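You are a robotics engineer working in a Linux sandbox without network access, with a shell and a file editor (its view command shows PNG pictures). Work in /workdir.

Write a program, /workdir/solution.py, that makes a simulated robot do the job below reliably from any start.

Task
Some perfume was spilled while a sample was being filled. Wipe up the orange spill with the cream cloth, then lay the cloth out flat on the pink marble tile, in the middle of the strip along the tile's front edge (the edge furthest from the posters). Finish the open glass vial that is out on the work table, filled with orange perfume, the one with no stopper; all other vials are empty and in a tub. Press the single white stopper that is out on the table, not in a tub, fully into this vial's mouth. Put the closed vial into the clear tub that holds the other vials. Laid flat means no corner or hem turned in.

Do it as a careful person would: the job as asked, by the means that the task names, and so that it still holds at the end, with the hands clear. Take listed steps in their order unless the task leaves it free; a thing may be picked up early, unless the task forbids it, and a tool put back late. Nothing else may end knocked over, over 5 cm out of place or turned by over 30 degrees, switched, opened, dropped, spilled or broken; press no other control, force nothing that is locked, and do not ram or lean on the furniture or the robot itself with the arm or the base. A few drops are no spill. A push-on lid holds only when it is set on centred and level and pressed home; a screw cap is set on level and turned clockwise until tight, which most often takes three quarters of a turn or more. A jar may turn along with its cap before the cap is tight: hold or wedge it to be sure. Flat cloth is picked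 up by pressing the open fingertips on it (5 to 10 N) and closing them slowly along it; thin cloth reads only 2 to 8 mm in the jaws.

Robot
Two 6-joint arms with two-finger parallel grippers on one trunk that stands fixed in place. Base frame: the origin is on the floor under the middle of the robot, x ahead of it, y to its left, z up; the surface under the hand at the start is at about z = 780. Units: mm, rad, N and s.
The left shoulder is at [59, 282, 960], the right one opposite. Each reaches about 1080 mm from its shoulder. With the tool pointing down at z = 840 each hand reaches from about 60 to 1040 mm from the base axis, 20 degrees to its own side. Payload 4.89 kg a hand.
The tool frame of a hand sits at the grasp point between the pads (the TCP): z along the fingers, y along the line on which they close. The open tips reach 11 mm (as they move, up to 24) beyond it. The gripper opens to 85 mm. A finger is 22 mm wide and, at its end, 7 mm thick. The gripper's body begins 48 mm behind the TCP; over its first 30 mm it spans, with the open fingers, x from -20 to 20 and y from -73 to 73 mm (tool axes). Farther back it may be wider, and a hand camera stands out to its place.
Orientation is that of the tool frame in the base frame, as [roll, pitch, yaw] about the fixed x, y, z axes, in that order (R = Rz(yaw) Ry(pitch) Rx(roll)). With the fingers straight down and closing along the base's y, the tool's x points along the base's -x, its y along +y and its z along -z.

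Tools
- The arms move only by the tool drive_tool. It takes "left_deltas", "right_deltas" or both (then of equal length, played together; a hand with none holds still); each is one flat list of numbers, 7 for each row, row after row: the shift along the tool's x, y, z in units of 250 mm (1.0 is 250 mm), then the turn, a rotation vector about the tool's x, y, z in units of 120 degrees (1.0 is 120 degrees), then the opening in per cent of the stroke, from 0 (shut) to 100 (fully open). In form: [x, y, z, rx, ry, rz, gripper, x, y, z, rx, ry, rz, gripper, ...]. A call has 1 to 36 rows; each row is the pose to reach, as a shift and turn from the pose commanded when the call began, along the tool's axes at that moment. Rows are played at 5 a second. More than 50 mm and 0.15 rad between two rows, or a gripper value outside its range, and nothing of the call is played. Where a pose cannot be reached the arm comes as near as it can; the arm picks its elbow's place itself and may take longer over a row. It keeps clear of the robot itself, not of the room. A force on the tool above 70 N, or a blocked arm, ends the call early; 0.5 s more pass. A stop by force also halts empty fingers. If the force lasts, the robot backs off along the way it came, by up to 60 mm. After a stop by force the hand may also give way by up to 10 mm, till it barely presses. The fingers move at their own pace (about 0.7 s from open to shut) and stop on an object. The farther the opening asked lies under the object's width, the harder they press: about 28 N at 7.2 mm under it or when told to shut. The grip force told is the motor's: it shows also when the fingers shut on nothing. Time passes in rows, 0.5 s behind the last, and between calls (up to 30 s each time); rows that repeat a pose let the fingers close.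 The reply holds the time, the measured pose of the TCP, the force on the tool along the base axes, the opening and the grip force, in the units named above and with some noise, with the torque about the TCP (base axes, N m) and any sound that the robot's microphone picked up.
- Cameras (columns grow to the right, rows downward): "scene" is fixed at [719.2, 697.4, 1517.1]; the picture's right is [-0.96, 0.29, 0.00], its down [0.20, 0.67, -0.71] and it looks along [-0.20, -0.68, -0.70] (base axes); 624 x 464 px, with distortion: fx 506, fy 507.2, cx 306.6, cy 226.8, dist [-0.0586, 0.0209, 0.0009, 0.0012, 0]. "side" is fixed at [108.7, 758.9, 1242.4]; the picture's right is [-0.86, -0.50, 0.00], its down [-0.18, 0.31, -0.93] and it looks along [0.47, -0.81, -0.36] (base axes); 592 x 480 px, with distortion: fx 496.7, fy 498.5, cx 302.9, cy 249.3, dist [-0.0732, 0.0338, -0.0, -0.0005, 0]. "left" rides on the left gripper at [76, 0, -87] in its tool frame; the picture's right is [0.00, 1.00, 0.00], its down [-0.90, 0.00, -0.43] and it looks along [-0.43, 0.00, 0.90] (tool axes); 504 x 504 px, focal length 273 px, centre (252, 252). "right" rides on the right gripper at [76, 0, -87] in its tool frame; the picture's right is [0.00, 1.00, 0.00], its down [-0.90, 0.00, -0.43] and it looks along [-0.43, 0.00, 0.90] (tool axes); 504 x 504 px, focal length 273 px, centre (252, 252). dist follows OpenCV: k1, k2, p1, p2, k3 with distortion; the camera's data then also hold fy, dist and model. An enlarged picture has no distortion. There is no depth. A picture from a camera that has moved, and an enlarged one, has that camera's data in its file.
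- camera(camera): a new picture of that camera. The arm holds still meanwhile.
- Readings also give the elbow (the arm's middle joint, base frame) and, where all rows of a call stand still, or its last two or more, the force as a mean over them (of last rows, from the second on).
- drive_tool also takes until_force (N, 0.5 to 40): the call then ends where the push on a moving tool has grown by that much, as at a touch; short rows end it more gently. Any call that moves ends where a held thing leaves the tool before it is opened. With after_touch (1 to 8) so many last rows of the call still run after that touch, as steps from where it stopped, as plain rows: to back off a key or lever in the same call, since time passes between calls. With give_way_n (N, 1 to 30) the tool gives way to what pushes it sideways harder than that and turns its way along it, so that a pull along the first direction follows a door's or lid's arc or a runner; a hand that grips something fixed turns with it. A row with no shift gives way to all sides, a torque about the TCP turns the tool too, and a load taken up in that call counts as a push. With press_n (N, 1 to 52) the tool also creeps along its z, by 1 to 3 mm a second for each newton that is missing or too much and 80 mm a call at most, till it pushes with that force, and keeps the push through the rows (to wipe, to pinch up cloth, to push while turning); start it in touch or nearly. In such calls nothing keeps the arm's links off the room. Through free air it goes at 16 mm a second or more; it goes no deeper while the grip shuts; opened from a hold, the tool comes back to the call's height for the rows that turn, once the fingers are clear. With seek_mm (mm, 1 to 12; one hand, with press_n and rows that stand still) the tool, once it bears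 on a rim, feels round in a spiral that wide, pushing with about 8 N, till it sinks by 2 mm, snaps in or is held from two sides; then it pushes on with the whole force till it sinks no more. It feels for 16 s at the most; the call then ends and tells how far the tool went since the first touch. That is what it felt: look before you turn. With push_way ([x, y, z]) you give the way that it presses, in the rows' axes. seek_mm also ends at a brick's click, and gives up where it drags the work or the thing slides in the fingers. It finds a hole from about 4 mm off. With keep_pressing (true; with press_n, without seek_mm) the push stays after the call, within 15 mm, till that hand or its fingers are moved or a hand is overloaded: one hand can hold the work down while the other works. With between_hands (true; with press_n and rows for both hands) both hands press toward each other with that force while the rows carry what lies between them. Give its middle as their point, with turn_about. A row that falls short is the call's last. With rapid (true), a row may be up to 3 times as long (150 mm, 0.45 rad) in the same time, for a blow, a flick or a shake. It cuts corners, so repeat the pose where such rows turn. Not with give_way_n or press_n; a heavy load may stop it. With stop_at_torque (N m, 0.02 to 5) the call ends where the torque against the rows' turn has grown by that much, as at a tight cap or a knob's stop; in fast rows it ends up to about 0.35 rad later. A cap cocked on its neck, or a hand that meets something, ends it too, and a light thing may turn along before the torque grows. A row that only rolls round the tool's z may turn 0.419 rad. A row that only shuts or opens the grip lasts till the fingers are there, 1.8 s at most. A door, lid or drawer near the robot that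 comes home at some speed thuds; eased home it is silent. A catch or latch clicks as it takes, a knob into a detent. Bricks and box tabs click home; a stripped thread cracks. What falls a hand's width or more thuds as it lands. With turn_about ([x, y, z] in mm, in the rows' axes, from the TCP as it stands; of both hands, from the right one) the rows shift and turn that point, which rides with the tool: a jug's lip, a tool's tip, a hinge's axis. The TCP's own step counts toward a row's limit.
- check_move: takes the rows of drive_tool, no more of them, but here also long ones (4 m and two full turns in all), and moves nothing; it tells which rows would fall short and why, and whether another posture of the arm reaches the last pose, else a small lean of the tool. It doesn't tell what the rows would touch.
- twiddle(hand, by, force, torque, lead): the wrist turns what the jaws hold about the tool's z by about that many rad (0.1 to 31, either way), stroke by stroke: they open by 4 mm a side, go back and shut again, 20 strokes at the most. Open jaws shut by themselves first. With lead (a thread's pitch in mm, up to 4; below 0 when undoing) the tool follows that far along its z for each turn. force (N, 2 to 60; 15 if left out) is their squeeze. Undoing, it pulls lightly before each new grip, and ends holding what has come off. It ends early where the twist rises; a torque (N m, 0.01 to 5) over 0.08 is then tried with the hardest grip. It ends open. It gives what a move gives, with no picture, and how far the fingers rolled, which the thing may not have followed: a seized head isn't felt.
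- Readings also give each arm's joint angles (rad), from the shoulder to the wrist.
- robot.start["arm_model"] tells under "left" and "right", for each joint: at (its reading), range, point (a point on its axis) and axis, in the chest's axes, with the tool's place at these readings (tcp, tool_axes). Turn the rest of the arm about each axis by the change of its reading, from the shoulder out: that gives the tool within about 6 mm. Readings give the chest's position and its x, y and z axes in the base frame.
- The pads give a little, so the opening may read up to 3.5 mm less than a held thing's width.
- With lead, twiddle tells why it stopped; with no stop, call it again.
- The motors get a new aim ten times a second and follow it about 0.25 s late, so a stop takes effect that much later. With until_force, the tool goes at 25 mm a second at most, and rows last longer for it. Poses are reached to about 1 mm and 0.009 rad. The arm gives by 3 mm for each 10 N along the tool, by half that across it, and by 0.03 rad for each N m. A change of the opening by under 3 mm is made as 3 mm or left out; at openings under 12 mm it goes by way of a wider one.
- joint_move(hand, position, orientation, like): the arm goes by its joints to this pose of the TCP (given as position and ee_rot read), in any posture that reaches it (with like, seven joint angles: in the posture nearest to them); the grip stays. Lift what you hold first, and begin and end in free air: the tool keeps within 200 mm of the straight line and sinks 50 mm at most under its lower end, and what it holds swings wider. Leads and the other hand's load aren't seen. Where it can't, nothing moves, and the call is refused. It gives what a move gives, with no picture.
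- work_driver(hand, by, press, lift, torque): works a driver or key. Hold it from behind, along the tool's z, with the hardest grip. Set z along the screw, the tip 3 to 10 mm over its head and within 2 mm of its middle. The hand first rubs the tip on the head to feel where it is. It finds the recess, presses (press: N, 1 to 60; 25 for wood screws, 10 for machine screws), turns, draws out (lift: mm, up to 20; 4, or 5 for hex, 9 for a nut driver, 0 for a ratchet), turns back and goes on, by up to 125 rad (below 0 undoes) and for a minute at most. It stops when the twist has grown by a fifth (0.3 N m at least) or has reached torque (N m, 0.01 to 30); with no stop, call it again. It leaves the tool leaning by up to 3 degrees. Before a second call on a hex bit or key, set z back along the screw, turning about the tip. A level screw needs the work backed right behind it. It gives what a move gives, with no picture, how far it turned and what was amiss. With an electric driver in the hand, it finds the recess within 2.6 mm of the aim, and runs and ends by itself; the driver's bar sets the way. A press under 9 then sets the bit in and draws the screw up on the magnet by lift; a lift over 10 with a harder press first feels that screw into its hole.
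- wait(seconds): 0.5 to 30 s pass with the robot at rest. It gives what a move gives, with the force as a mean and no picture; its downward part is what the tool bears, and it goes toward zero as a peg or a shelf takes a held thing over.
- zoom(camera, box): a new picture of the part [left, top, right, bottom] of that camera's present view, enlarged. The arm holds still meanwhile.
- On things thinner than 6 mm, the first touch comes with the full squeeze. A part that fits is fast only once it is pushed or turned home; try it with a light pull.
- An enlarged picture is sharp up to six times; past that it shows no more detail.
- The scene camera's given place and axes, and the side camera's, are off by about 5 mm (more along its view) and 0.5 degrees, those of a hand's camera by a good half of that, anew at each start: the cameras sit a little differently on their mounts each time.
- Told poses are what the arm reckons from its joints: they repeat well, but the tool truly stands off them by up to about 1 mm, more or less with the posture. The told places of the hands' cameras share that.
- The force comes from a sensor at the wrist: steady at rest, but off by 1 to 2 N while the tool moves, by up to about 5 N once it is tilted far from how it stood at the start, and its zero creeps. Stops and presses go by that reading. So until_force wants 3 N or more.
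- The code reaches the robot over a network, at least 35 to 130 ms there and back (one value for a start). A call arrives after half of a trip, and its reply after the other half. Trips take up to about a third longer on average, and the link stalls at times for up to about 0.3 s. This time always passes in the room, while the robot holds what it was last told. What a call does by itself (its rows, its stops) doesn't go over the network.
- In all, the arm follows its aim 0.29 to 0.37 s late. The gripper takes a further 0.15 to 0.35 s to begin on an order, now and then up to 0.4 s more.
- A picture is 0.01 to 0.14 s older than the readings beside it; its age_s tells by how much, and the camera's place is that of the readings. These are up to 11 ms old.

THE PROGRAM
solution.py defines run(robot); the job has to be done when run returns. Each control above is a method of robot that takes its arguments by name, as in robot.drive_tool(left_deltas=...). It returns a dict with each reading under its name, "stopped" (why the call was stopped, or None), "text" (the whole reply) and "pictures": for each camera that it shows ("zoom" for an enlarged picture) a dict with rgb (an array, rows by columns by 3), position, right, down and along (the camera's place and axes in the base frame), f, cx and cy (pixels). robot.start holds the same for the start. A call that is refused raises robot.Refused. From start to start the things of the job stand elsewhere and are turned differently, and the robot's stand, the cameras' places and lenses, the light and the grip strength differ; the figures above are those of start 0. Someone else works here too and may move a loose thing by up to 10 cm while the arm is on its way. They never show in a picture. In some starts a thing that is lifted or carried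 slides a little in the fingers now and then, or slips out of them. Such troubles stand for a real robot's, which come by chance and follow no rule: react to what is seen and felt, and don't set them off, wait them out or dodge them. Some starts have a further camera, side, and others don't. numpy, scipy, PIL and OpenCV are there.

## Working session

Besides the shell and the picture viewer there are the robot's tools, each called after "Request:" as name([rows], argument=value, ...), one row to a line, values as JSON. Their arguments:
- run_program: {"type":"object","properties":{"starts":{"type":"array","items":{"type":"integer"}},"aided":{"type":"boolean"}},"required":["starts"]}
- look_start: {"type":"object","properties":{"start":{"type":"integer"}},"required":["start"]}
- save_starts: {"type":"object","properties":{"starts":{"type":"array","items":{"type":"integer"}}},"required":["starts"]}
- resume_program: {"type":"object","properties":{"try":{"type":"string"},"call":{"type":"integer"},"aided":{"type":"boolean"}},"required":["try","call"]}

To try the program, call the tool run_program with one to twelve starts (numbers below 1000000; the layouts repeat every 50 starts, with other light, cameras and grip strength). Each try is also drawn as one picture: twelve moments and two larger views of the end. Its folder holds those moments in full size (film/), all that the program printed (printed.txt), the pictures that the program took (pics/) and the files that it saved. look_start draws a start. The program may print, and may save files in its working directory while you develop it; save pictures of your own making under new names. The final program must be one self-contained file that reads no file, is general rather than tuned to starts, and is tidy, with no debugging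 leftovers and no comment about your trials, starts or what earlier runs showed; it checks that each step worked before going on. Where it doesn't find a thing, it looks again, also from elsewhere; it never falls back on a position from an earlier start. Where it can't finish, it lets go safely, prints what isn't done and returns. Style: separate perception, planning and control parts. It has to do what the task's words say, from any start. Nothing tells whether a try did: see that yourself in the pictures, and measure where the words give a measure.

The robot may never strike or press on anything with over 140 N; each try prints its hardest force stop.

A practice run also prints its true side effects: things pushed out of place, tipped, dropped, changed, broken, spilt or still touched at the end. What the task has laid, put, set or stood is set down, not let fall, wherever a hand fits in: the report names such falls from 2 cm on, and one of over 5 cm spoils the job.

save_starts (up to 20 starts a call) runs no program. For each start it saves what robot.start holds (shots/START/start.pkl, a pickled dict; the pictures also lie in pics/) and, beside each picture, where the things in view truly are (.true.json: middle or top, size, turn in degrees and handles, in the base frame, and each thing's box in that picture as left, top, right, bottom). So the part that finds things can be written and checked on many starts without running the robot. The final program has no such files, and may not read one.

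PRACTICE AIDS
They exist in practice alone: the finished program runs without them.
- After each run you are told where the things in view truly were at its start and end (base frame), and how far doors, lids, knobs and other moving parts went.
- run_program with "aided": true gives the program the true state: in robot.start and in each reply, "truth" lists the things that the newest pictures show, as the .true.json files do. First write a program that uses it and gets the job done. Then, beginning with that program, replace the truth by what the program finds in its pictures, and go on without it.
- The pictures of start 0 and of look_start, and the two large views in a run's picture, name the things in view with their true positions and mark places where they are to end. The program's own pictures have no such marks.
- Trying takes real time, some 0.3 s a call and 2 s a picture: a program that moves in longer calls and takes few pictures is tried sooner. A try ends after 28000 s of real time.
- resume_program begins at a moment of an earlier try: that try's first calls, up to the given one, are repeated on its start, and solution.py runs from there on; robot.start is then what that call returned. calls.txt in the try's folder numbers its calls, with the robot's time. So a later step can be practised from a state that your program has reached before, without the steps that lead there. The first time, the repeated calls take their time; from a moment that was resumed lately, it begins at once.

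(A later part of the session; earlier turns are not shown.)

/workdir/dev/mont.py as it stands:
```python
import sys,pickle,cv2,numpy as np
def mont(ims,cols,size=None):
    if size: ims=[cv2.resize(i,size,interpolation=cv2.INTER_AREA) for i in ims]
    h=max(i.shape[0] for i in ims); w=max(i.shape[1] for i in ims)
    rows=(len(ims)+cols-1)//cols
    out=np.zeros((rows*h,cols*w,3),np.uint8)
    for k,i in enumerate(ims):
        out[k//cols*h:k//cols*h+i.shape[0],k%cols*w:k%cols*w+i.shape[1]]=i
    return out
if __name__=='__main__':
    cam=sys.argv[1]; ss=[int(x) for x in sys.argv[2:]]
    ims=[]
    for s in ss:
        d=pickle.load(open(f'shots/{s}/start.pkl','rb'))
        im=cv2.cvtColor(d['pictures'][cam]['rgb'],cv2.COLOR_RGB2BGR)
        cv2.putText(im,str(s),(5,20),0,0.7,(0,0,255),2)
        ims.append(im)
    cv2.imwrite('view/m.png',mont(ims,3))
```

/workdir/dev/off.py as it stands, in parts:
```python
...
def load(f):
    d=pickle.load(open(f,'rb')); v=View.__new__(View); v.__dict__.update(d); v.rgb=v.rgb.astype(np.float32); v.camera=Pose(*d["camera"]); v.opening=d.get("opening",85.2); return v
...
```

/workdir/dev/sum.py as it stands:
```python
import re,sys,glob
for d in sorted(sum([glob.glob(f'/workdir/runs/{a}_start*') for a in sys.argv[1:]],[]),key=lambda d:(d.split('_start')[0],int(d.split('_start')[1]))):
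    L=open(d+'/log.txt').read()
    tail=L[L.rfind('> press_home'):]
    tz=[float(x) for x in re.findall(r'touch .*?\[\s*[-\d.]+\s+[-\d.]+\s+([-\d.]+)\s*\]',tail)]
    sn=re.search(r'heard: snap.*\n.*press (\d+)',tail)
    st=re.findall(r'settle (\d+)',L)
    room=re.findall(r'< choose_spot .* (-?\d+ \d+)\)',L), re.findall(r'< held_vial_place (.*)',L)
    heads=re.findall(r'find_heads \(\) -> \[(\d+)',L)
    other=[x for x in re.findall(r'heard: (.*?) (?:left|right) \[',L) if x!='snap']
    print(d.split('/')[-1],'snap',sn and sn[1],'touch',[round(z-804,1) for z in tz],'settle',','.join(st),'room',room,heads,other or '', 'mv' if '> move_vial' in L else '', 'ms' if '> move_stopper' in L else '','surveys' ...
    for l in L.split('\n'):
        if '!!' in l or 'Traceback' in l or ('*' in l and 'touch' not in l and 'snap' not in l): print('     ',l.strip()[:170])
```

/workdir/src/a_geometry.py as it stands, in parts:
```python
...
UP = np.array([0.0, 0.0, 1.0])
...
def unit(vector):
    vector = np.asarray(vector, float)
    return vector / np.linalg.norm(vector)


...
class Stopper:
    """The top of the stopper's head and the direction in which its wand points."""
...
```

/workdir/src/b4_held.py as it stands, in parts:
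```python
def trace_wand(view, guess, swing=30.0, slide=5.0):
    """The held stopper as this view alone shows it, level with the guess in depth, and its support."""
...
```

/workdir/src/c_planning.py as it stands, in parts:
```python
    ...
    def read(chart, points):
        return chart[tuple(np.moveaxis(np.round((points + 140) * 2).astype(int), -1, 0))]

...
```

Request:
run_program(starts=[20,37,1021,888028,29,30,31,32,33,34,35,36])

```text
start 20: the program ran to its end; ended at 259 s after 173 calls; force stops 0; side effects: none; picture: runs/021_start20/film.png
truly, at the start (base frame, mm): cleaning cloth middle [854.0, 15.0, 784.0], its own corners [[801.0, 91.0, 785.0], [773.0, -26.0, 783.0], [906.0, -60.0, 784.0], [933.0, 54.0, 786.0]], 98% lying open; pink tile front edge top [730.0, 0.0, 780.0], turned -90.0 degrees; glass vial middle [729.0, -93.0, 798.0], turned -37.0 degrees; vial tub top [960.0, 227.0, 782.0], turned 61.0 degrees; vial stopper middle [610.0, -99.0, 783.0], turned 54.0 degrees; vial stopper middle [844.0, -221.0, 794.0], turned -130.0 degrees; vial stopper middle [845.0, -214.0, 785.0], turned -127.0 degrees; vial stopper middle [844.0, -216.0, 789.0], turned -145.0 degrees; vial stopper middle [850.0, -212.0, 788.0], turned -173.0 degrees; vial stopper middle [845.0, -225.0, 788.0], turned -4.0 degrees; vial stopper middle [856.0, -256.0, 788.0], turned -111.0 degrees; vial stopper middle [863.0, -212.0, 788.0], turned -118.0 degrees; vial stopper middle [865.0, -239.0, 798.0], turned -152.0 degrees; vial stopper middle [855.0, -204.0, 794.0], turned -103.0 degrees; vial stopper middle [853.0, -250.0, 785.0], turned -36.0 degrees; vial stopper middle [852.0, -220.0, 791.0], turned -58.0 degrees
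truly, at the end (base frame, mm): cleaning cloth middle [729.0, 0.0, 782.0], its own corners [[658.0, 62.0, 785.0], [660.0, -60.0, 783.0], [797.0, -61.0, 784.0], [795.0, 59.0, 787.0]], 100% lying open; pink tile front edge top [730.0, 0.0, 780.0], turned -90.0 degrees; glass vial middle [995.0, 239.0, 800.0], turned -69.0 degrees; vial tub top [960.0, 227.0, 782.0], turned 61.0 degrees

start 37: the program ran to its end; ended at 259 s after 165 calls; force stops 0; side effects: none; picture: runs/021_start37/film.png
truly, at the start (base frame, mm): cleaning cloth middle [854.0, 15.0, 784.0], its own corners [[801.0, 91.0, 785.0], [773.0, -26.0, 783.0], [906.0, -60.0, 784.0], [933.0, 54.0, 786.0]], 98% lying open; pink tile front edge top [730.0, 0.0, 780.0], turned -90.0 degrees; glass vial middle [404.0, 136.0, 798.0], turned 91.0 degrees; vial tub top [977.0, 223.0, 782.0], turned 162.0 degrees; vial stopper middle [610.0, -99.0, 783.0], turned 54.0 degrees; vial stopper middle [844.0, -221.0, 794.0], turned -130.0 degrees; vial stopper middle [845.0, -214.0, 785.0], turned -127.0 degrees; vial stopper middle [844.0, -216.0, 789.0], turned -145.0 degrees; vial stopper middle [850.0, -212.0, 788.0], turned -173.0 degrees; vial stopper middle [845.0, -225.0, 788.0], turned -4.0 degrees; vial stopper middle [863.0, -212.0, 788.0], turned -118.0 degrees; vial stopper middle [856.0, -256.0, 788.0], turned -111.0 degrees; vial stopper middle [865.0, -239.0, 798.0], turned -152.0 degrees; vial stopper middle [855.0, -204.0, 794.0], turned -103.0 degrees; vial stopper middle [852.0, -220.0, 791.0], turned -58.0 degrees
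truly, at the end (base frame, mm): cleaning cloth middle [728.0, 1.0, 783.0], its own corners [[658.0, 64.0, 785.0], [658.0, -58.0, 783.0], [796.0, -61.0, 784.0], [795.0, 59.0, 787.0]], 100% lying open; pink tile front edge top [730.0, 0.0, 780.0], turned -90.0 degrees; glass vial middle [974.0, 279.0, 800.0], turned 59.0 degrees; vial tub top [977.0, 223.0, 782.0], turned 162.0 degrees

start 1021: the program ran to its end; ended at 264 s after 170 calls; force stops 0; side effects: none; picture: runs/021_start1021/film.png
truly, at the start (base frame, mm): cleaning cloth middle [854.0, 65.0, 784.0], its own corners [[801.0, 141.0, 785.0], [773.0, 24.0, 783.0], [906.0, -10.0, 784.0], [933.0, 104.0, 786.0]], 98% lying open; pink tile front edge top [730.0, 50.0, 780.0], turned -90.0 degrees; glass vial middle [623.0, 324.0, 798.0], turned -27.0 degrees; vial tub top [938.0, 288.0, 782.0], turned 68.0 degrees; vial stopper middle [610.0, -49.0, 783.0], turned 54.0 degrees; vial stopper middle [844.0, -171.0, 794.0], turned -130.0 degrees; vial stopper middle [844.0, -166.0, 789.0], turned -145.0 degrees; vial stopper middle [845.0, -164.0, 785.0], turned -127.0 degrees; vial stopper middle [845.0, -175.0, 788.0], turned -4.0 degrees; vial stopper middle [856.0, -206.0, 788.0], turned -111.0 degrees; vial stopper middle [865.0, -189.0, 798.0], turned -152.0 degrees; vial stopper middle [855.0, -181.0, 787.0], turned -123.0 degrees; vial stopper middle [853.0, -200.0, 785.0], turned -36.0 degrees; vial stopper middle [868.0, -212.0, 789.0], turned -92.0 degrees; vial stopper middle [850.0, -162.0, 788.0], turned -173.0 degrees; vial stopper middle [865.0, -223.0, 785.0], turned -85.0 degrees
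truly, at the end (base frame, mm): cleaning cloth middle [729.0, 50.0, 782.0], its own corners [[659.0, 113.0, 785.0], [660.0, -9.0, 783.0], [797.0, -12.0, 784.0], [796.0, 109.0, 787.0]], 100% lying open; pink tile front edge top [730.0, 50.0, 780.0], turned -90.0 degrees; glass vial middle [995.0, 286.0, 800.0], turned -1.0 degrees; vial tub top [938.0, 288.0, 782.0], turned 68.0 degrees

start 888028: the program ran to its end; ended at 247 s after 152 calls; force stops 0; side effects: none; picture: runs/021_start888028/film.png
truly, at the start (base frame, mm): cleaning cloth middle [804.0, -35.0, 784.0], its own corners [[751.0, 41.0, 785.0], [723.0, -76.0, 783.0], [856.0, -110.0, 784.0], [883.0, 4.0, 786.0]], 98% lying open; pink tile front edge top [680.0, -50.0, 780.0], turned -90.0 degrees; glass vial middle [360.0, -2.0, 798.0], turned 176.0 degrees; vial tub top [745.0, 166.0, 782.0], turned -61.0 degrees; vial stopper middle [683.0, 147.0, 804.0], turned -145.0 degrees; vial stopper middle [686.0, 175.0, 804.0], turned 141.0 degrees; vial stopper middle [710.0, 187.0, 804.0], turned 67.0 degrees; vial stopper middle [711.0, 139.0, 804.0], turned 104.0 degrees; glass vial middle [683.0, 147.0, 800.0], turned -145.0 degrees; vial stopper middle [707.0, 105.0, 804.0], turned 178.0 degrees; glass vial middle [686.0, 175.0, 800.0], turned 141.0 degrees; vial stopper middle [726.0, 197.0, 804.0], turned -7.0 degrees; vial stopper middle [731.0, 164.0, 804.0], turned 30.0 degrees; glass vial middle [710.0, 187.0, 800.0], turned 67.0 degrees; glass vial middle [711.0, 139.0, 800.0], turned 104.0 degrees; glass vial middle [707.0, 105.0, 800.0], turned 178.0 degrees
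truly, at the end (base frame, mm): cleaning cloth middle [679.0, -50.0, 782.0], its own corners [[608.0, 13.0, 785.0], [611.0, -110.0, 783.0], [748.0, -111.0, 784.0], [746.0, 9.0, 787.0]], 100% lying open; pink tile front edge top [680.0, -50.0, 780.0], turned -90.0 degrees; glass vial middle [711.0, 122.0, 800.0], turned -74.0 degrees; vial tub top [745.0, 166.0, 782.0], turned -61.0 degrees

start 29: the program ran to its end; ended at 255 s after 159 calls; force stops 0; side effects: none; picture: runs/021_start29/film.png
truly, at the start (base frame, mm): cleaning cloth middle [804.0, 15.0, 784.0], its own corners [[751.0, 91.0, 785.0], [723.0, -26.0, 783.0], [856.0, -60.0, 784.0], [883.0, 54.0, 786.0]], 98% lying open; pink tile front edge top [680.0, 0.0, 780.0], turned -90.0 degrees; glass vial middle [662.0, 267.0, 798.0], turned 44.0 degrees; vial tub top [811.0, 198.0, 782.0], turned -102.0 degrees; vial stopper middle [752.0, 224.0, 804.0], turned 174.0 degrees; vial stopper middle [772.0, 244.0, 804.0], turned 100.0 degrees; vial stopper middle [743.0, 177.0, 804.0], turned 137.0 degrees; vial stopper middle [768.0, 200.0, 804.0], turned 63.0 degrees; vial stopper middle [798.0, 237.0, 804.0], turned 26.0 degrees; vial stopper middle [560.0, -99.0, 783.0], turned 54.0 degrees; glass vial middle [743.0, 177.0, 800.0], turned 137.0 degrees; vial stopper middle [800.0, 206.0, 804.0], turned -11.0 degrees; vial stopper middle [817.0, 234.0, 804.0], turned -48.0 degrees; vial stopper middle [794.0, -221.0, 794.0], turned -130.0 degrees; vial stopper middle [794.0, -216.0, 789.0], turned -145.0 degrees; vial stopper middle [794.0, 162.0, 804.0], turned -85.0 degrees
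truly, at the end (base frame, mm): cleaning cloth middle [677.0, 0.0, 782.0], its own corners [[606.0, 62.0, 785.0], [609.0, -60.0, 783.0], [747.0, -60.0, 784.0], [743.0, 60.0, 787.0]], 100% lying open; pink tile front edge top [680.0, 0.0, 780.0], turned -90.0 degrees; glass vial middle [755.0, 188.0, 800.0], turned 85.0 degrees; vial tub top [811.0, 198.0, 782.0], turned -102.0 degrees

start 30: the program ran to its end; ended at 259 s after 155 calls; force stops 0; side effects: none; picture: runs/021_start30/film.png
truly, at the start (base frame, mm): cleaning cloth middle [754.0, -35.0, 784.0], its own corners [[701.0, 41.0, 785.0], [673.0, -76.0, 783.0], [806.0, -110.0, 784.0], [833.0, 4.0, 786.0]], 98% lying open; pink tile front edge top [630.0, -50.0, 780.0], turned -90.0 degrees; glass vial middle [436.0, 115.0, 798.0], turned 35.0 degrees; vial tub top [877.0, 186.0, 782.0], turned -3.0 degrees; vial stopper middle [510.0, -149.0, 783.0], turned 54.0 degrees; vial stopper middle [744.0, -271.0, 794.0], turned -130.0 degrees; vial stopper middle [745.0, -264.0, 785.0], turned -127.0 degrees; vial stopper middle [841.0, 186.0, 804.0], turned 51.0 degrees; vial stopper middle [843.0, 209.0, 804.0], turned -97.0 degrees; vial stopper middle [744.0, -266.0, 789.0], turned -145.0 degrees; vial stopper middle [844.0, 231.0, 804.0], turned 152.0 degrees; vial stopper middle [841.0, 167.0, 804.0], turned 125.0 degrees; vial stopper middle [750.0, -262.0, 788.0], turned -173.0 degrees; vial stopper middle [838.0, 140.0, 804.0], turned -161.0 degrees; vial stopper middle [765.0, -289.0, 798.0], turned -152.0 degrees; vial stopper middle [755.0, -254.0, 794.0], turned -103.0 degrees
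truly, at the end (base frame, mm): cleaning cloth middle [628.0, -51.0, 783.0], its own corners [[558.0, 12.0, 785.0], [559.0, -111.0, 783.0], [697.0, -112.0, 784.0], [695.0, 8.0, 787.0]], 100% lying open; pink tile front edge top [630.0, -50.0, 780.0], turned -90.0 degrees; glass vial middle [895.0, 132.0, 800.0], turned 22.0 degrees; vial tub top [877.0, 186.0, 782.0], turned -3.0 degrees

start 31: the program ran to its end; ended at 256 s after 150 calls; force stops 0; side effects: none; picture: runs/021_start31/film.png
truly, at the start (base frame, mm): cleaning cloth middle [804.0, 15.0, 784.0], its own corners [[751.0, 91.0, 785.0], [723.0, -26.0, 783.0], [856.0, -60.0, 784.0], [883.0, 54.0, 786.0]], 98% lying open; pink tile front edge top [680.0, 0.0, 780.0], turned -90.0 degrees; glass vial middle [454.0, 83.0, 798.0], turned -4.0 degrees; vial tub top [834.0, 196.0, 782.0], turned 88.0 degrees; vial stopper middle [560.0, -99.0, 783.0], turned 54.0 degrees; vial stopper middle [773.0, 229.0, 804.0], turned 95.0 degrees; vial stopper middle [772.0, 188.0, 804.0], turned 132.0 degrees; vial stopper middle [794.0, -221.0, 794.0], turned -130.0 degrees; vial stopper middle [794.0, -216.0, 789.0], turned -145.0 degrees; vial stopper middle [795.0, -214.0, 785.0], turned -127.0 degrees; vial stopper middle [795.0, -225.0, 788.0], turned -4.0 degrees; vial stopper middle [806.0, -256.0, 788.0], turned -111.0 degrees; vial stopper middle [791.0, 206.0, 804.0], turned 169.0 degrees; glass vial middle [773.0, 229.0, 800.0], turned 95.0 degrees; glass vial middle [772.0, 188.0, 800.0], turned 132.0 degrees; vial stopper middle [815.0, -239.0, 798.0], turned -152.0 degrees
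truly, at the end (base frame, mm): cleaning cloth middle [677.0, 0.0, 782.0], its own corners [[607.0, 63.0, 785.0], [609.0, -60.0, 783.0], [746.0, -61.0, 784.0], [744.0, 59.0, 787.0]], 100% lying open; pink tile front edge top [680.0, 0.0, 780.0], turned -90.0 degrees; glass vial middle [888.0, 214.0, 800.0], turned 73.0 degrees; vial tub top [834.0, 196.0, 782.0], turned 88.0 degrees

start 32: the program ran to its end; ended at 303 s after 173 calls; force stops 0; side effects: none; picture: runs/021_start32/film.png
truly, at the start (base frame, mm): cleaning cloth middle [804.0, -35.0, 784.0], its own corners [[751.0, 41.0, 785.0], [723.0, -76.0, 783.0], [856.0, -110.0, 784.0], [883.0, 4.0, 786.0]], 98% lying open; pink tile front edge top [680.0, -50.0, 780.0], turned -90.0 degrees; glass vial middle [694.0, -9.0, 798.0], turned -92.0 degrees; vial tub top [682.0, 182.0, 782.0], turned -87.0 degrees; vial stopper middle [560.0, -149.0, 783.0], turned 54.0 degrees; vial stopper middle [618.0, 192.0, 804.0], turned -171.0 degrees; vial stopper middle [632.0, 216.0, 804.0], turned 115.0 degrees; vial stopper middle [622.0, 144.0, 804.0], turned 152.0 degrees; vial stopper middle [640.0, 173.0, 804.0], turned 78.0 degrees; vial stopper middle [659.0, 216.0, 804.0], turned 41.0 degrees; vial stopper middle [669.0, 187.0, 804.0], turned 4.0 degrees; glass vial middle [618.0, 192.0, 800.0], turned -171.0 degrees; vial stopper middle [678.0, 218.0, 804.0], turned -33.0 degrees; glass vial middle [632.0, 216.0, 800.0], turned 115.0 degrees; glass vial middle [622.0, 144.0, 800.0], turned 152.0 degrees; vial stopper middle [675.0, 143.0, 804.0], turned -70.0 degrees
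truly, at the end (base frame, mm): cleaning cloth middle [677.0, -52.0, 782.0], its own corners [[607.0, 11.0, 785.0], [608.0, -111.0, 783.0], [746.0, -113.0, 784.0], [744.0, 8.0, 787.0]], 100% lying open; pink tile front edge top [680.0, -50.0, 780.0], turned -90.0 degrees; glass vial middle [630.0, 158.0, 800.0], turned -2.0 degrees; vial tub top [682.0, 182.0, 782.0], turned -87.0 degrees

start 33: the program ran to its end; ended at 258 s after 164 calls; force stops 0; side effects: none; picture: runs/021_start33/film.png
truly, at the start (base frame, mm): cleaning cloth middle [854.0, 65.0, 784.0], its own corners [[801.0, 141.0, 785.0], [773.0, 24.0, 783.0], [906.0, -10.0, 784.0], [933.0, 104.0, 786.0]], 98% lying open; pink tile front edge top [730.0, 50.0, 780.0], turned -90.0 degrees; glass vial middle [533.0, 182.0, 798.0], turned -22.0 degrees; vial tub top [876.0, 285.0, 782.0], turned -71.0 degrees; vial stopper middle [610.0, -49.0, 783.0], turned 54.0 degrees; vial stopper middle [812.0, 277.0, 804.0], turned -155.0 degrees; vial stopper middle [819.0, 304.0, 804.0], turned 131.0 degrees; glass vial middle [812.0, 277.0, 800.0], turned -155.0 degrees; glass vial middle [819.0, 304.0, 800.0], turned 131.0 degrees; vial stopper middle [828.0, 232.0, 804.0], turned 168.0 degrees; vial stopper middle [845.0, 312.0, 804.0], turned 57.0 degrees; vial stopper middle [838.0, 265.0, 804.0], turned 94.0 degrees; vial stopper middle [844.0, -171.0, 794.0], turned -130.0 degrees; vial stopper middle [845.0, -164.0, 785.0], turned -127.0 degrees; vial stopper middle [844.0, -166.0, 789.0], turned -145.0 degrees; vial stopper middle [863.0, 319.0, 804.0], turned -17.0 degrees
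truly, at the end (base frame, mm): cleaning cloth middle [727.0, 49.0, 783.0], its own corners [[655.0, 111.0, 785.0], [659.0, -11.0, 783.0], [796.0, -11.0, 784.0], [792.0, 109.0, 787.0]], 100% lying open; pink tile front edge top [730.0, 50.0, 780.0], turned -90.0 degrees; glass vial middle [834.0, 248.0, 800.0], turned 60.0 degrees; vial tub top [876.0, 285.0, 782.0], turned -71.0 degrees

start 34: the program ran to its end; ended at 409 s after 218 calls; force stops 0; side effects: none; picture: runs/021_start34/film.png
truly, at the start (base frame, mm): cleaning cloth middle [854.0, 65.0, 784.0], its own corners [[801.0, 141.0, 785.0], [773.0, 24.0, 783.0], [906.0, -10.0, 784.0], [933.0, 104.0, 786.0]], 98% lying open; pink tile front edge top [730.0, 50.0, 780.0], turned -90.0 degrees; glass vial middle [515.0, 232.0, 798.0], turned -86.0 degrees; vial tub top [813.0, 263.0, 782.0], turned 125.0 degrees; vial stopper middle [745.0, 252.0, 804.0], turned 132.0 degrees; vial stopper middle [772.0, 264.0, 804.0], turned -117.0 degrees; vial stopper middle [798.0, 299.0, 804.0], turned 142.0 degrees; vial stopper middle [773.0, 245.0, 804.0], turned -154.0 degrees; vial stopper middle [790.0, 259.0, 804.0], turned -6.0 degrees; vial stopper middle [803.0, 274.0, 804.0], turned 105.0 degrees; glass vial middle [745.0, 252.0, 800.0], turned 132.0 degrees; vial stopper middle [768.0, 219.0, 804.0], turned 169.0 degrees; vial stopper middle [790.0, 238.0, 804.0], turned -43.0 degrees; glass vial middle [772.0, 264.0, 800.0], turned -117.0 degrees; vial stopper middle [809.0, 252.0, 804.0], turned 68.0 degrees; glass vial middle [798.0, 299.0, 800.0], turned 142.0 degrees
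truly, at the end (base frame, mm): cleaning cloth middle [728.0, 49.0, 783.0], its own corners [[657.0, 112.0, 785.0], [659.0, -11.0, 783.0], [797.0, -11.0, 784.0], [794.0, 109.0, 787.0]], 100% lying open; pink tile front edge top [730.0, 50.0, 780.0], turned -90.0 degrees; glass vial middle [844.0, 311.0, 800.0], turned -170.0 degrees; vial tub top [813.0, 263.0, 782.0], turned 125.0 degrees

start 35: the program ran to its end; ended at 264 s after 168 calls; force stops 0; side effects: none; picture: runs/021_start35/film.png
truly, at the start (base frame, mm): cleaning cloth middle [754.0, 65.0, 784.0], its own corners [[701.0, 141.0, 785.0], [673.0, 24.0, 783.0], [806.0, -10.0, 784.0], [833.0, 104.0, 786.0]], 98% lying open; pink tile front edge top [630.0, 50.0, 780.0], turned -90.0 degrees; glass vial middle [337.0, 105.0, 798.0], turned 126.0 degrees; vial tub top [742.0, 260.0, 782.0], turned 37.0 degrees; vial stopper middle [510.0, -49.0, 783.0], turned 54.0 degrees; vial stopper middle [697.0, 304.0, 804.0], turned 81.0 degrees; vial stopper middle [688.0, 273.0, 804.0], turned -168.0 degrees; vial stopper middle [701.0, 256.0, 804.0], turned -57.0 degrees; vial stopper middle [717.0, 282.0, 804.0], turned -131.0 degrees; vial stopper middle [723.0, 300.0, 804.0], turned 118.0 degrees; vial stopper middle [730.0, 328.0, 804.0], turned 44.0 degrees; glass vial middle [697.0, 304.0, 800.0], turned 81.0 degrees; glass vial middle [688.0, 273.0, 800.0], turned -168.0 degrees; vial stopper middle [743.0, 301.0, 804.0], turned 155.0 degrees; vial stopper middle [738.0, 282.0, 804.0], turned -94.0 degrees; vial stopper middle [714.0, 237.0, 804.0], turned 91.0 degrees
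truly, at the end (base frame, mm): cleaning cloth middle [628.0, 49.0, 783.0], its own corners [[556.0, 111.0, 785.0], [560.0, -11.0, 783.0], [697.0, -11.0, 784.0], [694.0, 109.0, 787.0]], 100% lying open; pink tile front edge top [630.0, 50.0, 780.0], turned -90.0 degrees; glass vial middle [790.0, 230.0, 800.0], turned 159.0 degrees; vial tub top [742.0, 260.0, 782.0], turned 37.0 degrees

start 36: the program ran to its end; ended at 275 s after 169 calls; force stops 0; side effects: none; picture: runs/021_start36/film.png
truly, at the start (base frame, mm): cleaning cloth middle [754.0, -35.0, 784.0], its own corners [[701.0, 41.0, 785.0], [673.0, -76.0, 783.0], [806.0, -110.0, 784.0], [833.0, 4.0, 786.0]], 98% lying open; pink tile front edge top [630.0, -50.0, 780.0], turned -90.0 degrees; glass vial middle [527.0, -80.0, 798.0], turned -167.0 degrees; vial tub top [712.0, 170.0, 782.0], turned -96.0 degrees; vial stopper middle [647.0, 141.0, 804.0], turned 144.0 degrees; vial stopper middle [651.0, 189.0, 804.0], turned -180.0 degrees; vial stopper middle [669.0, 167.0, 804.0], turned 69.0 degrees; vial stopper middle [668.0, 211.0, 804.0], turned 106.0 degrees; glass vial middle [647.0, 141.0, 800.0], turned 144.0 degrees; glass vial middle [651.0, 189.0, 800.0], turned -180.0 degrees; vial stopper middle [699.0, 132.0, 804.0], turned -79.0 degrees; vial stopper middle [700.0, 176.0, 804.0], turned -5.0 degrees; glass vial middle [669.0, 167.0, 800.0], turned 69.0 degrees; vial stopper middle [695.0, 207.0, 804.0], turned 32.0 degrees; glass vial middle [668.0, 211.0, 800.0], turned 106.0 degrees; vial stopper middle [712.0, 154.0, 804.0], turned -116.0 degrees
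truly, at the end (base frame, mm): cleaning cloth middle [627.0, -51.0, 782.0], its own corners [[556.0, 12.0, 785.0], [558.0, -110.0, 783.0], [695.0, -112.0, 784.0], [693.0, 8.0, 787.0]], 100% lying open; pink tile front edge top [630.0, -50.0, 780.0], turned -90.0 degrees; glass vial middle [658.0, 154.0, 800.0], turned -78.0 degrees; vial tub top [712.0, 170.0, 782.0], turned -96.0 degrees
```

```bash
cd /workdir && python3 dev/sum.py 021; cat runs/021_*/printed.txt
```

```text
021_start20 snap 18 touch [40.7, 28.3] settle 1,6,0,1,0,0 room (['-60 16'], ['[729.59 -93.06]', '[729.72 -93.17]', '[729.72 -93.18]']) ['18']    surveys 1 draws 2
021_start29 snap 18 touch [41.1, 29.9] settle 0,6,5,0,1,0 room (['40 0'], ['[662.2  266.64]', '[662.23 266.73]', '[662.35 266.69]']) ['18']    surveys 1 draws 2
021_start30 snap 18 touch [41.5, 30.1] settle 0,4,1,0,0,0 room (['-40 0'], ['[436.75 114.25]', '[436.76 114.13]', '[436.77 114.1 ]']) ['18']    surveys 1 draws 2
021_start31 snap 18 touch [41.5, 29.2] settle 0,0,0,0,1,0 room (['50 0'], ['[454.75  82.4 ]', '[454.68  82.46]', '[454.78  82.47]']) ['18']    surveys 1 draws 2
021_start32 snap 18 touch [41.0, 28.8] settle 1,0,3,2,0,0,0 room (['55 0'], ['[ 693.73 -159.05]', '[ 693.72 -159.17]', '[ 693.71 -159.11]']) ['18']  mv  surveys 1 draws 2
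021_start33 snap 18 touch [40.8, 28.8] settle 0,10,1,0,2,0 room (['70 0'], ['[532.93 181.87]', '[532.83 181.96]', '[533.01 181.9 ]']) ['18']    surveys 1 draws 2
021_start34 snap 18 touch [41.7, 29.6] settle 0,0,1,4,0,2,0,0 room (['-90 0'], ['[516.18 231.93]', '[516.1  231.86]', '[516.14 231.83]']) ['18']    surveys 1 draws 2
      154.5 !! measure_over_vial the stopper's wand was not seen in the fingers
      222.9 !! measure_over_vial the stopper's wand was not seen in the fingers
021_start35 snap 18 touch [41.1, 29.2] settle 0,1,2,0,2,1 room (['0 0'], ['[337.39 104.13]', '[337.35 104.13]', '[337.4  104.13]']) ['18']    surveys 1 draws 2
021_start36 snap 18 touch [41.4, 29.6] settle 0,2,4,2,0,0,0 room (['50 0'], ['[ 626.72 -171.22]', '[ 626.8  -171.27]', '[ 626.78 -171.36]']) ['18']  mv  surveys 1 draws 2
021_start37 snap 18 touch [41.7, 30.5] settle 0,6,0,2,0,1 room (['-55 8'], ['[405.05 135.67]', '[405.08 135.71]', '[405.06 135.6 ]']) ['18']    surveys 1 draws 2
021_start1021 snap 18 touch [41.0, 28.6] settle 1,9,0,0,0,0 room (['30 16'], ['[624.19 324.24]', '[624.06 324.19]', '[624.09 324.15]']) ['18']    surveys 1 draws 2
021_start888028 snap 18 touch [41.4, 29.7] settle 0,4,0,0,0,1 room (['85 0'], ['[360.78  -2.61]', '[360.93  -2.23]', '[360.82  -2.28]']) ['18']    surveys 1 draws 2
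```

```bash
cd /workdir && sed -n '/> close_vial/,/> press_home/p' runs/021_start34/log.txt | cut -c1-190 | head -90; cat dev/pk.py dev/off.py
```

```text
 112.1 > close_vial
 119.6     refine_lying_stopper (V23) -> (S([523.02 216.84 786.48],[ 0.74  0.66 -0.15]) 0.05)
 119.6     refine_vial (V23) -> ([515.43 231.28] 0.42)
 119.6     is_open (V23) -> True
 119.6 > set_stopper
 119.6 > stance_for_stopper
 119.6 < stance_for_stopper ([3] T([410.6  324.51 936.43]))
 119.6 > take_stopper
 127.4     refine_lying_stopper (V24) -> (S([627.05 -54.79 786.48],[-0.94  0.29 -0.15]) 0.52)
 127.4 > grip_stopper
 131.7     refine_lying_stopper (V25) -> (S([626.22 -54.78 786.48],[-0.94  0.29 -0.15]) 0.61)
 133.5     settle 0 [0.04 0.26 0.02]
 135.6     * stopped in row 6 (right hand): touch  right [633.4 -57.  804.9] [0.4 0.4 1.8] w 28.10
 143.5     grasp stopper 10.80 12.80 T([633.6 -57.2 805.4])
 143.5 < grip_stopper S([-6.52  0.07 19.38],[ 0.65 -0.    0.76])
 143.5 < take_stopper S([-6.52  0.07 19.38],[ 0.65 -0.    0.76])
 152.7 > measure_over_vial
 152.7     refine_vial (V26) -> ([515.1  231.68] 0.46)
 152.7     refine_vial (V27) -> ([515.21 231.48] 0.46)
 152.7     trace_wand (V26) -> (S([513.95 230.52 866.99],[ 0.03 -0.02 -1.  ]) 0.37)
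 152.7     trace_wand (V27) -> (S([514.11 230.62 868.31],[-0.01 -0.01 -1.  ]) 0.38)
 152.7     merge_stoppers () -> S([514.05 230.66 867.26],[ 0.02 -0.04 -1.  ])
 152.7 < measure_over_vial S([-6.87  0.14 19.22],[ 0.66 -0.04  0.75])
 154.5 > measure_over_vial
 154.5     refine_vial (V28) -> ([514.87 231.7 ] 0.45)
 154.5     refine_vial (V29) -> ([515.1  231.53] 0.47)
 154.5     trace_wand (V28) -> (S([514.85 231.93 864.52],[-0.  0. -1.]) 0.38)
 154.5     trace_wand (V29) -> (S([514.78 231.89 865.73],[-0.  0. -1.]) 0.26)
 154.5 !! measure_over_vial the stopper's wand was not seen in the fingers
 179.2     * stopped in row 8 (right hand): touch  right [633.6 -57.2 805.8] [0.2 1.2 1.6] w 10.80
 183.7 > close_vial
 191.6     refine_lying_stopper (V30) -> (S([522.97 217.24 786.48],[ 0.76  0.64 -0.15]) 0.07)
 191.6     refine_vial (V30) -> ([515.44 231.43] 0.42)
 191.6     is_open (V30) -> True
 191.6 > set_stopper
 191.6 > stance_for_stopper
 191.6 < stance_for_stopper ([3] T([410.59 324.64 936.43]))
 191.6 > take_stopper
 199.5     refine_lying_stopper (V31) -> (S([626.16 -54.59 786.48],[-0.94  0.29 -0.15]) 0.56)
 199.5 > grip_stopper
 204.0     refine_lying_stopper (V32) -> (S([626.04 -54.72 786.48],[-0.94  0.29 -0.15]) 0.62)
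 205.9     settle 0 [-0.08  0.35 -0.3 ]
 208.0     * stopped in row 6 (right hand): touch  right [632.8 -56.3 804.9] [0.3 0.6 2.1] w 27.50
 211.6     grasp stopper 10.80 11.70 T([633.1 -56.4 805.4])
 211.6 < grip_stopper S([-6.94 -0.5  19.03],[ 0.65 -0.    0.76])
 211.6 < take_stopper S([-6.94 -0.5  19.03],[ 0.65 -0.    0.76])
 220.9 > measure_over_vial
 220.9     refine_vial (V33) -> ([514.78 231.95] 0.46)
 220.9     refine_vial (V34) -> ([515.05 231.75] 0.48)
 220.9     trace_wand (V33) -> (S([513.29 230.8  867.43],[-0.03  0.02 -1.  ]) 0.56)
 220.9     trace_wand (V34) -> (S([514.09 231.01 866.08],[-0.01 -0.01 -1.  ]) 0.49)
 220.9     merge_stoppers () -> S([513.74 231.33 867.24],[-0.04  0.01 -1.  ])
 220.9 < measure_over_vial S([-8.   -0.03 18.85],[0.66 0.03 0.75])
 222.9 > measure_over_vial
 222.9     refine_vial (V35) -> ([514.96 231.72] 0.45)
 222.9     refine_vial (V36) -> ([514.59 231.55] 0.47)
 222.9     trace_wand (V35) -> (S([515.04 232.13 864.31],[-0.  0. -1.]) 0.44)
 222.9     trace_wand (V36) -> (S([514.78 231.92 864.43],[-0. -0. -1.]) 0.25)
 222.9 !! measure_over_vial the stopper's wand was not seen in the fingers
 247.5     * stopped in row 8 (right hand): touch  right [633.6 -57.  806.3] [0.5 0.7 2. ] w 10.80
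 252.0 > close_vial
 259.6     refine_lying_stopper (V37) -> (S([523.99 218.   786.48],[ 0.74  0.66 -0.15]) 0.06)
 259.6     refine_vial (V37) -> ([515.46 231.84] 0.42)
 259.6     is_open (V37) -> True
 259.6 > set_stopper
 259.6 > stance_for_stopper
 259.6 < stance_for_stopper ([3] T([410.58 325.01 936.43]))
 259.6 > take_stopper
 267.5     refine_lying_stopper (V38) -> (S([625.28 -54.11 786.48],[-0.94  0.31 -0.15]) 0.56)
 267.5 > grip_stopper
 272.0     refine_lying_stopper (V39) -> (S([624.67 -54.09 786.48],[-0.94  0.31 -0.15]) 0.60)
 275.0     settle 1 [0.3  0.16 0.09]
 277.2     * stopped in row 6 (right hand): touch  right [631.4 -56.9 805. ] [1.1 0.9 1.9] w 28.10
 280.4     grasp stopper 10.80 14.40 T([631.4 -57.3 805.4])
 280.4 < grip_stopper S([-6.85  0.87 19.12],[ 0.64 -0.01  0.76])
 280.4 < take_stopper S([-6.85  0.87 19.12],[ 0.64 -0.01  0.76])
 289.5 > measure_over_vial
 289.5     refine_vial (V40) -> ([514.82 231.61] 0.45)
 289.5     refine_vial (V41) -> ([515.13 231.02] 0.47)
 289.5     trace_wand (V40) -> (S([515.72 230.49 865.57],[-0.01  0.01 -1.  ]) 0.34)
 289.5     trace_wand (V41) -> (S([515.41 231.5  866.66],[-0.04 -0.05 -1.  ]) 0.47)
 289.5     merge_stoppers () -> S([516.1  230.9  866.42],[-0.06 -0.04 -1.  ])
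 289.5 < measure_over_vial S([-7.83 -0.04 18.86],[0.69 0.01 0.72])
 291.4 > measure_over_vial
 291.4     refine_vial (V42) -> ([514.82 231.79] 0.45)
 291.4     refine_vial (V43) -> ([515.01 231.08] 0.48)
 291.4     trace_wand (V42) -> (S([514.34 232.42 865.9 ],[-0.  0. -1.]) 0.62)
 291.4     trace_wand (V43) -> (S([513.81 231.82 864.59],[ 0.  0. -1.]) 0.36)
 291.4     merge_stoppers () -> S([513.82 231.81 865.89],[-0.    0.01 -1.  ])
 291.4 < measure_over_vial S([-8.03 -0.07 17.5 ],[0.69 0.01 0.72])
exec(open('/workdir/dev/off.py').read())
import os
cols,size=int(sys.argv[1]),int(sys.argv[2]); ims=[]
for f in sys.argv[3:]:
    im=cv2.resize(bgr(load(f).rgb),(size,size),interpolation=cv2.INTER_AREA); cv2.putText(im,os.path.basename(f)[:-4],(5,16),0,0.5,(0,0,255),1); ims.append(im)
out(ims,cols)
import glob,pickle,sys,time
sys.path.insert(0,'/workdir/dev')
for _f in sorted(glob.glob('/workdir/src/*.py')): exec(compile(open(_f).read() if _f.endswith('geometry.py') else open(_f).read(),_f,'exec'))
from mont import mont
np.set_printoptions(precision=2,suppress=True)
def load(f):
    d=pickle.load(open(f,'rb')); v=View.__new__(View); v.__dict__.update(d); v.rgb=v.rgb.astype(np.float32); v.camera=Pose(*d["camera"]); v.opening=d.get("opening",85.2); return v
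def bgr(a,k=1):
    a=np.clip(a,0,255).astype(np.uint8)
    a=cv2.cvtColor(a,cv2.COLOR_RGB2BGR if a.ndim==3 else cv2.COLOR_GRAY2BGR)
    return cv2.resize(a,None,fx=k,fy=k,interpolation=cv2.INTER_CUBIC) if k!=1 else a
def dots(im,px,col=(0,0,255),k=1,r=0):
    for u,v in np.reshape(px,(-1,2)): cv2.circle(im,(int(round((u+.5)*k-.5)),int(round((v+.5)*k-.5))),r,col,-1)
def draw(im,view,strokes,col=(0,0,255),k=1):
    for p,_ in strokes: dots(im,view.project(p),col,k)
def out(ims,cols,name='m'): cv2.imwrite(f'/workdir/view/{name}.jpg',mont(ims,cols),[1,93])
import json
def run11(s,names):
    T=json.load(open(f'/workdir/runs/011_start{s}/truth.json'))
    e=np.array([t for t in T if t['name'].startswith('pink')][0]['top'])
    bal={}
    for h,n in (('r','003_farr'),('l','004_farl')):
        pl=Plan.around(load(f'/workdir/runs/011_start{s}/{n}.pkl'),e+[-95,40,0],15,1.0); c=np.median(pl.rgb.reshape(-1,3),axis=0); bal[h]=c[1]/c
    vs=[]
    for n in names:
        v=load(glob.glob(f'/workdir/runs/011_start{s}/*_{n}.pkl')[0]); v.rgb=v.rgb*np.float32(bal['r' if n in('nearr','farr','stop') else 'l']); vs.append(v)
    return vs,T,e
S11=(1,2,3,5,8,9,11,14,21,25,32,37)
```

```bash
cd /workdir && python3 dev/pk.py 4 400 runs/021_start34/v02[6-9].pkl runs/021_start34/v03[3-6].pkl runs/021_start34/v04[0-3].pkl
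```

```text
(no output)
```

View /workdir/view/m.jpg

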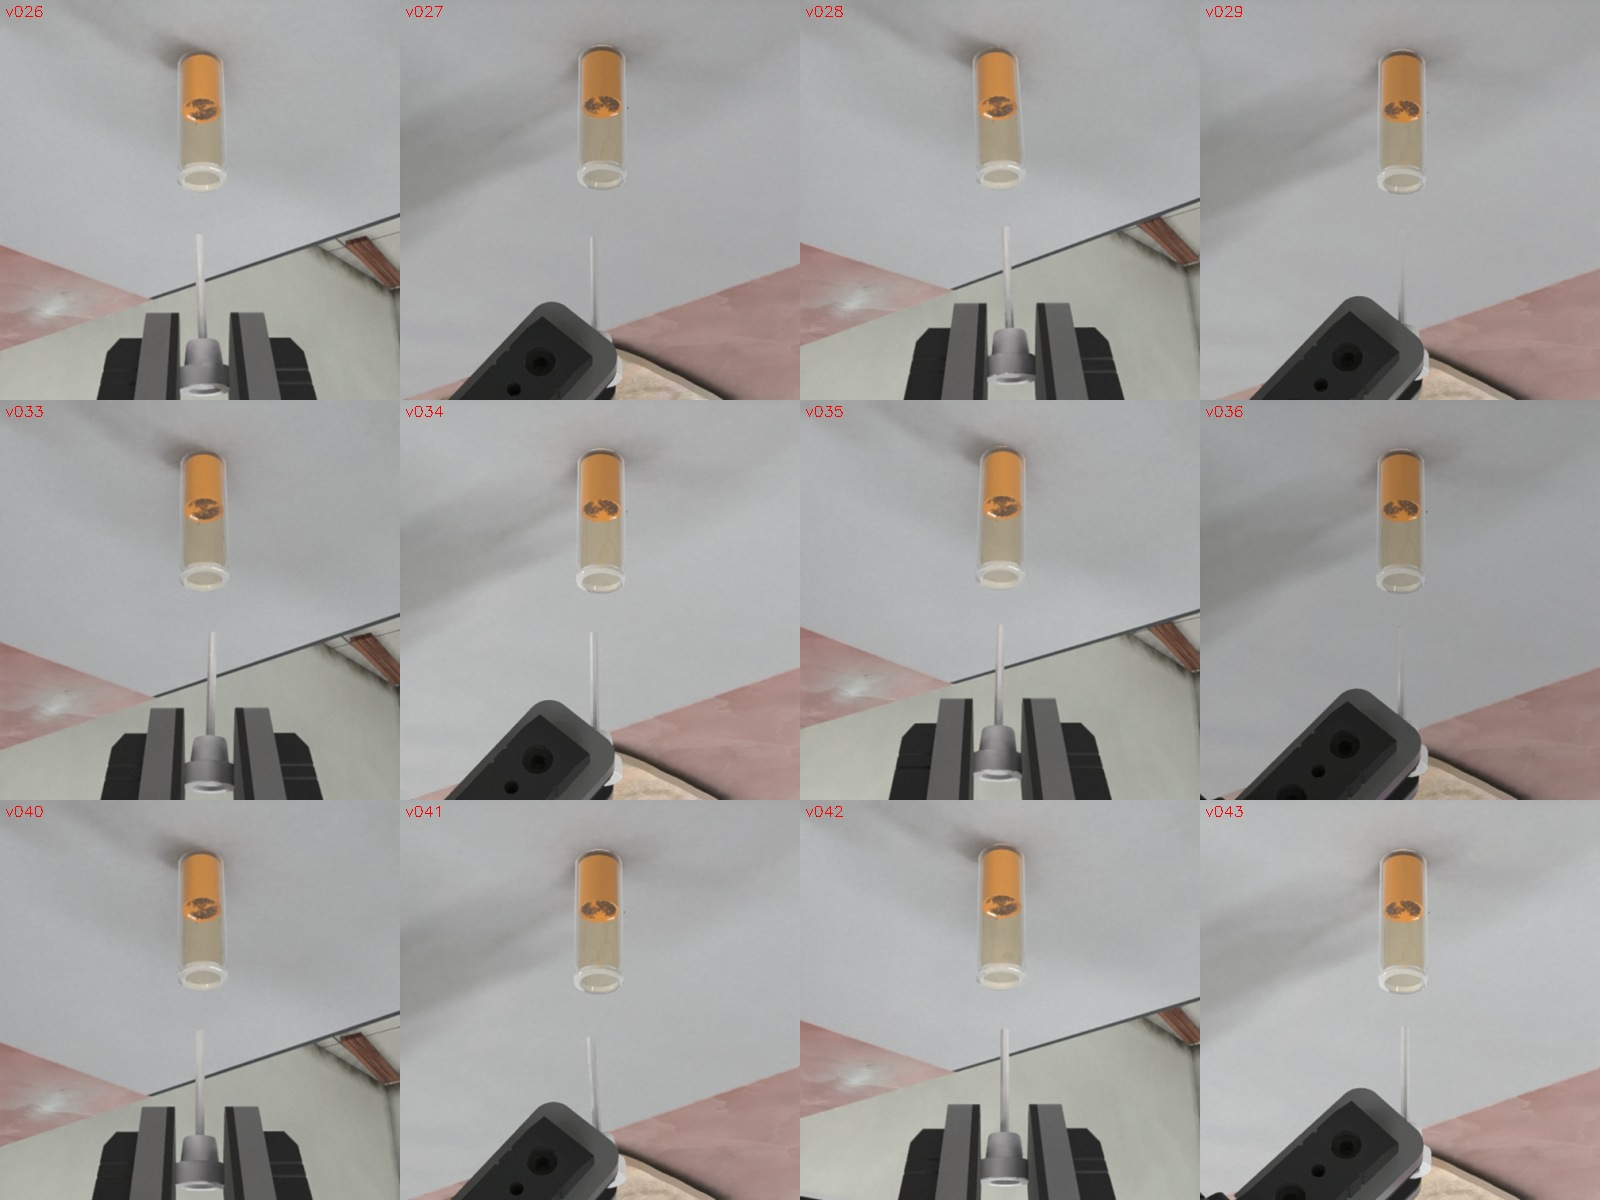

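```bash
cd /workdir && for d in runs/01[567]_* runs/021_*; do echo -n "$(basename $d): "; grep trace_wand $d/log.txt | sed 's/.* \([0-9.]*\))$/\1/' | tr '\n' ' '; echo; done
cat > dev/t8.py <<'EOF'
exec(open('/workdir/dev/off.py').read())
import re
# support where there is no wand: shift the guess 14 mm sideways
for d in sorted(glob.glob('/workdir/runs/021_*')):
    L=open(d+'/log.txt').read(); r=[]
    for n,top in re.findall(r'trace_wand \(V(\d+)\) -> \(S\(\[(.*?)\]',L)[:2]:
        v=load(f'{d}/v{int(n):03d}.pkl'); top=np.array(top.split(),float)
        ac=unit(np.cross(-UP,top-v.camera.origin))
        r+=[round(trace_wand(v,Stopper(top+s*ac-8*UP,-UP),swing=10)[1],2) for s in (-19,19)]
    print(d[-10:],r)
EOF
python3 dev/t8.py
```

```text
015_start2: 0.59 0.50 0.49 0.49 
015_start3: 
015_start5: 0.67 0.51 0.68 0.47 
015_start9: 0.60 0.62 0.63 0.62 
016_start10: 0.70 0.52 0.73 0.57 
016_start11: 0.66 0.45 0.67 0.46 
016_start12: 0.75 0.74 0.73 0.72 
016_start13: 0.73 0.61 0.66 0.62 
016_start14: 0.66 0.74 0.61 0.75 
016_start15: 0.67 0.59 0.62 0.61 
016_start16: 0.71 0.43 0.67 0.54 
016_start3: 0.58 0.59 0.58 0.60 
016_start4: 0.58 0.60 0.58 0.52 
016_start5: 0.69 0.54 0.74 0.42 
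016_start7: 0.65 0.71 0.63 0.76 
016_start8: 0.50 0.41 0.48 0.47 
017_start1021: 
017_start17: 0.54 0.35 0.44 0.40 
017_start18: 0.53 0.54 0.51 0.63 
017_start19: 0.65 0.58 0.66 0.73 
017_start20: 0.53 0.49 0.56 0.45 
017_start2022: 0.60 0.60 0.55 0.59 
017_start3023: 0.73 0.78 0.71 0.78 
017_start4024: 0.55 0.60 0.59 0.57 
017_start55025: 0.56 0.72 0.64 0.77 
017_start66026: 0.55 0.55 0.55 0.58 
017_start777027: 0.65 0.53 0.64 0.54 
017_start888028: 0.42 0.36 0.49 0.35 
021_start1021: 0.55 0.71 0.55 0.66 
021_start20: 0.57 0.56 0.57 0.47 
021_start29: 0.62 0.49 0.60 0.59 
021_start30: 0.58 0.47 0.49 0.47 
021_start31: 0.52 0.44 0.51 0.46 
021_start32: 0.68 0.60 0.68 0.59 
021_start33: 0.46 0.37 0.45 0.43 
021_start34: 0.37 0.38 0.38 0.26 0.56 0.49 0.44 0.25 0.34 0.47 0.62 0.36 
021_start35: 0.44 0.44 0.36 0.40 
021_start36: 0.67 0.49 0.65 0.52 
021_start37: 0.38 0.54 0.41 0.46 
021_start888028: 0.43 0.37 0.36 0.44 
_start1021 [0.16, 0.14, 0.07, 0.13]
21_start20 [0.12, 0.08, 0.12, 0.08]
21_start29 [0.25, 0.09, 0.1, 0.1]
21_start30 [0.03, 0.07, 0.03, 0.06]
21_start31 [0.08, 0.09, 0.05, 0.04]
21_start32 [0.15, 0.14, 0.14, 0.08]
21_start33 [0.03, 0.07, 0.03, 0.05]
21_start34 [0.16, 0.05, 0.04, 0.03]
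21_start35 [0.08, 0.06, 0.04, 0.04]
21_start36 [0.15, 0.12, 0.07, 0.07]
21_start37 [0.06, 0.03, 0.07, 0.06]
tart888028 [0.05, 0.05, 0.05, 0.04]
```

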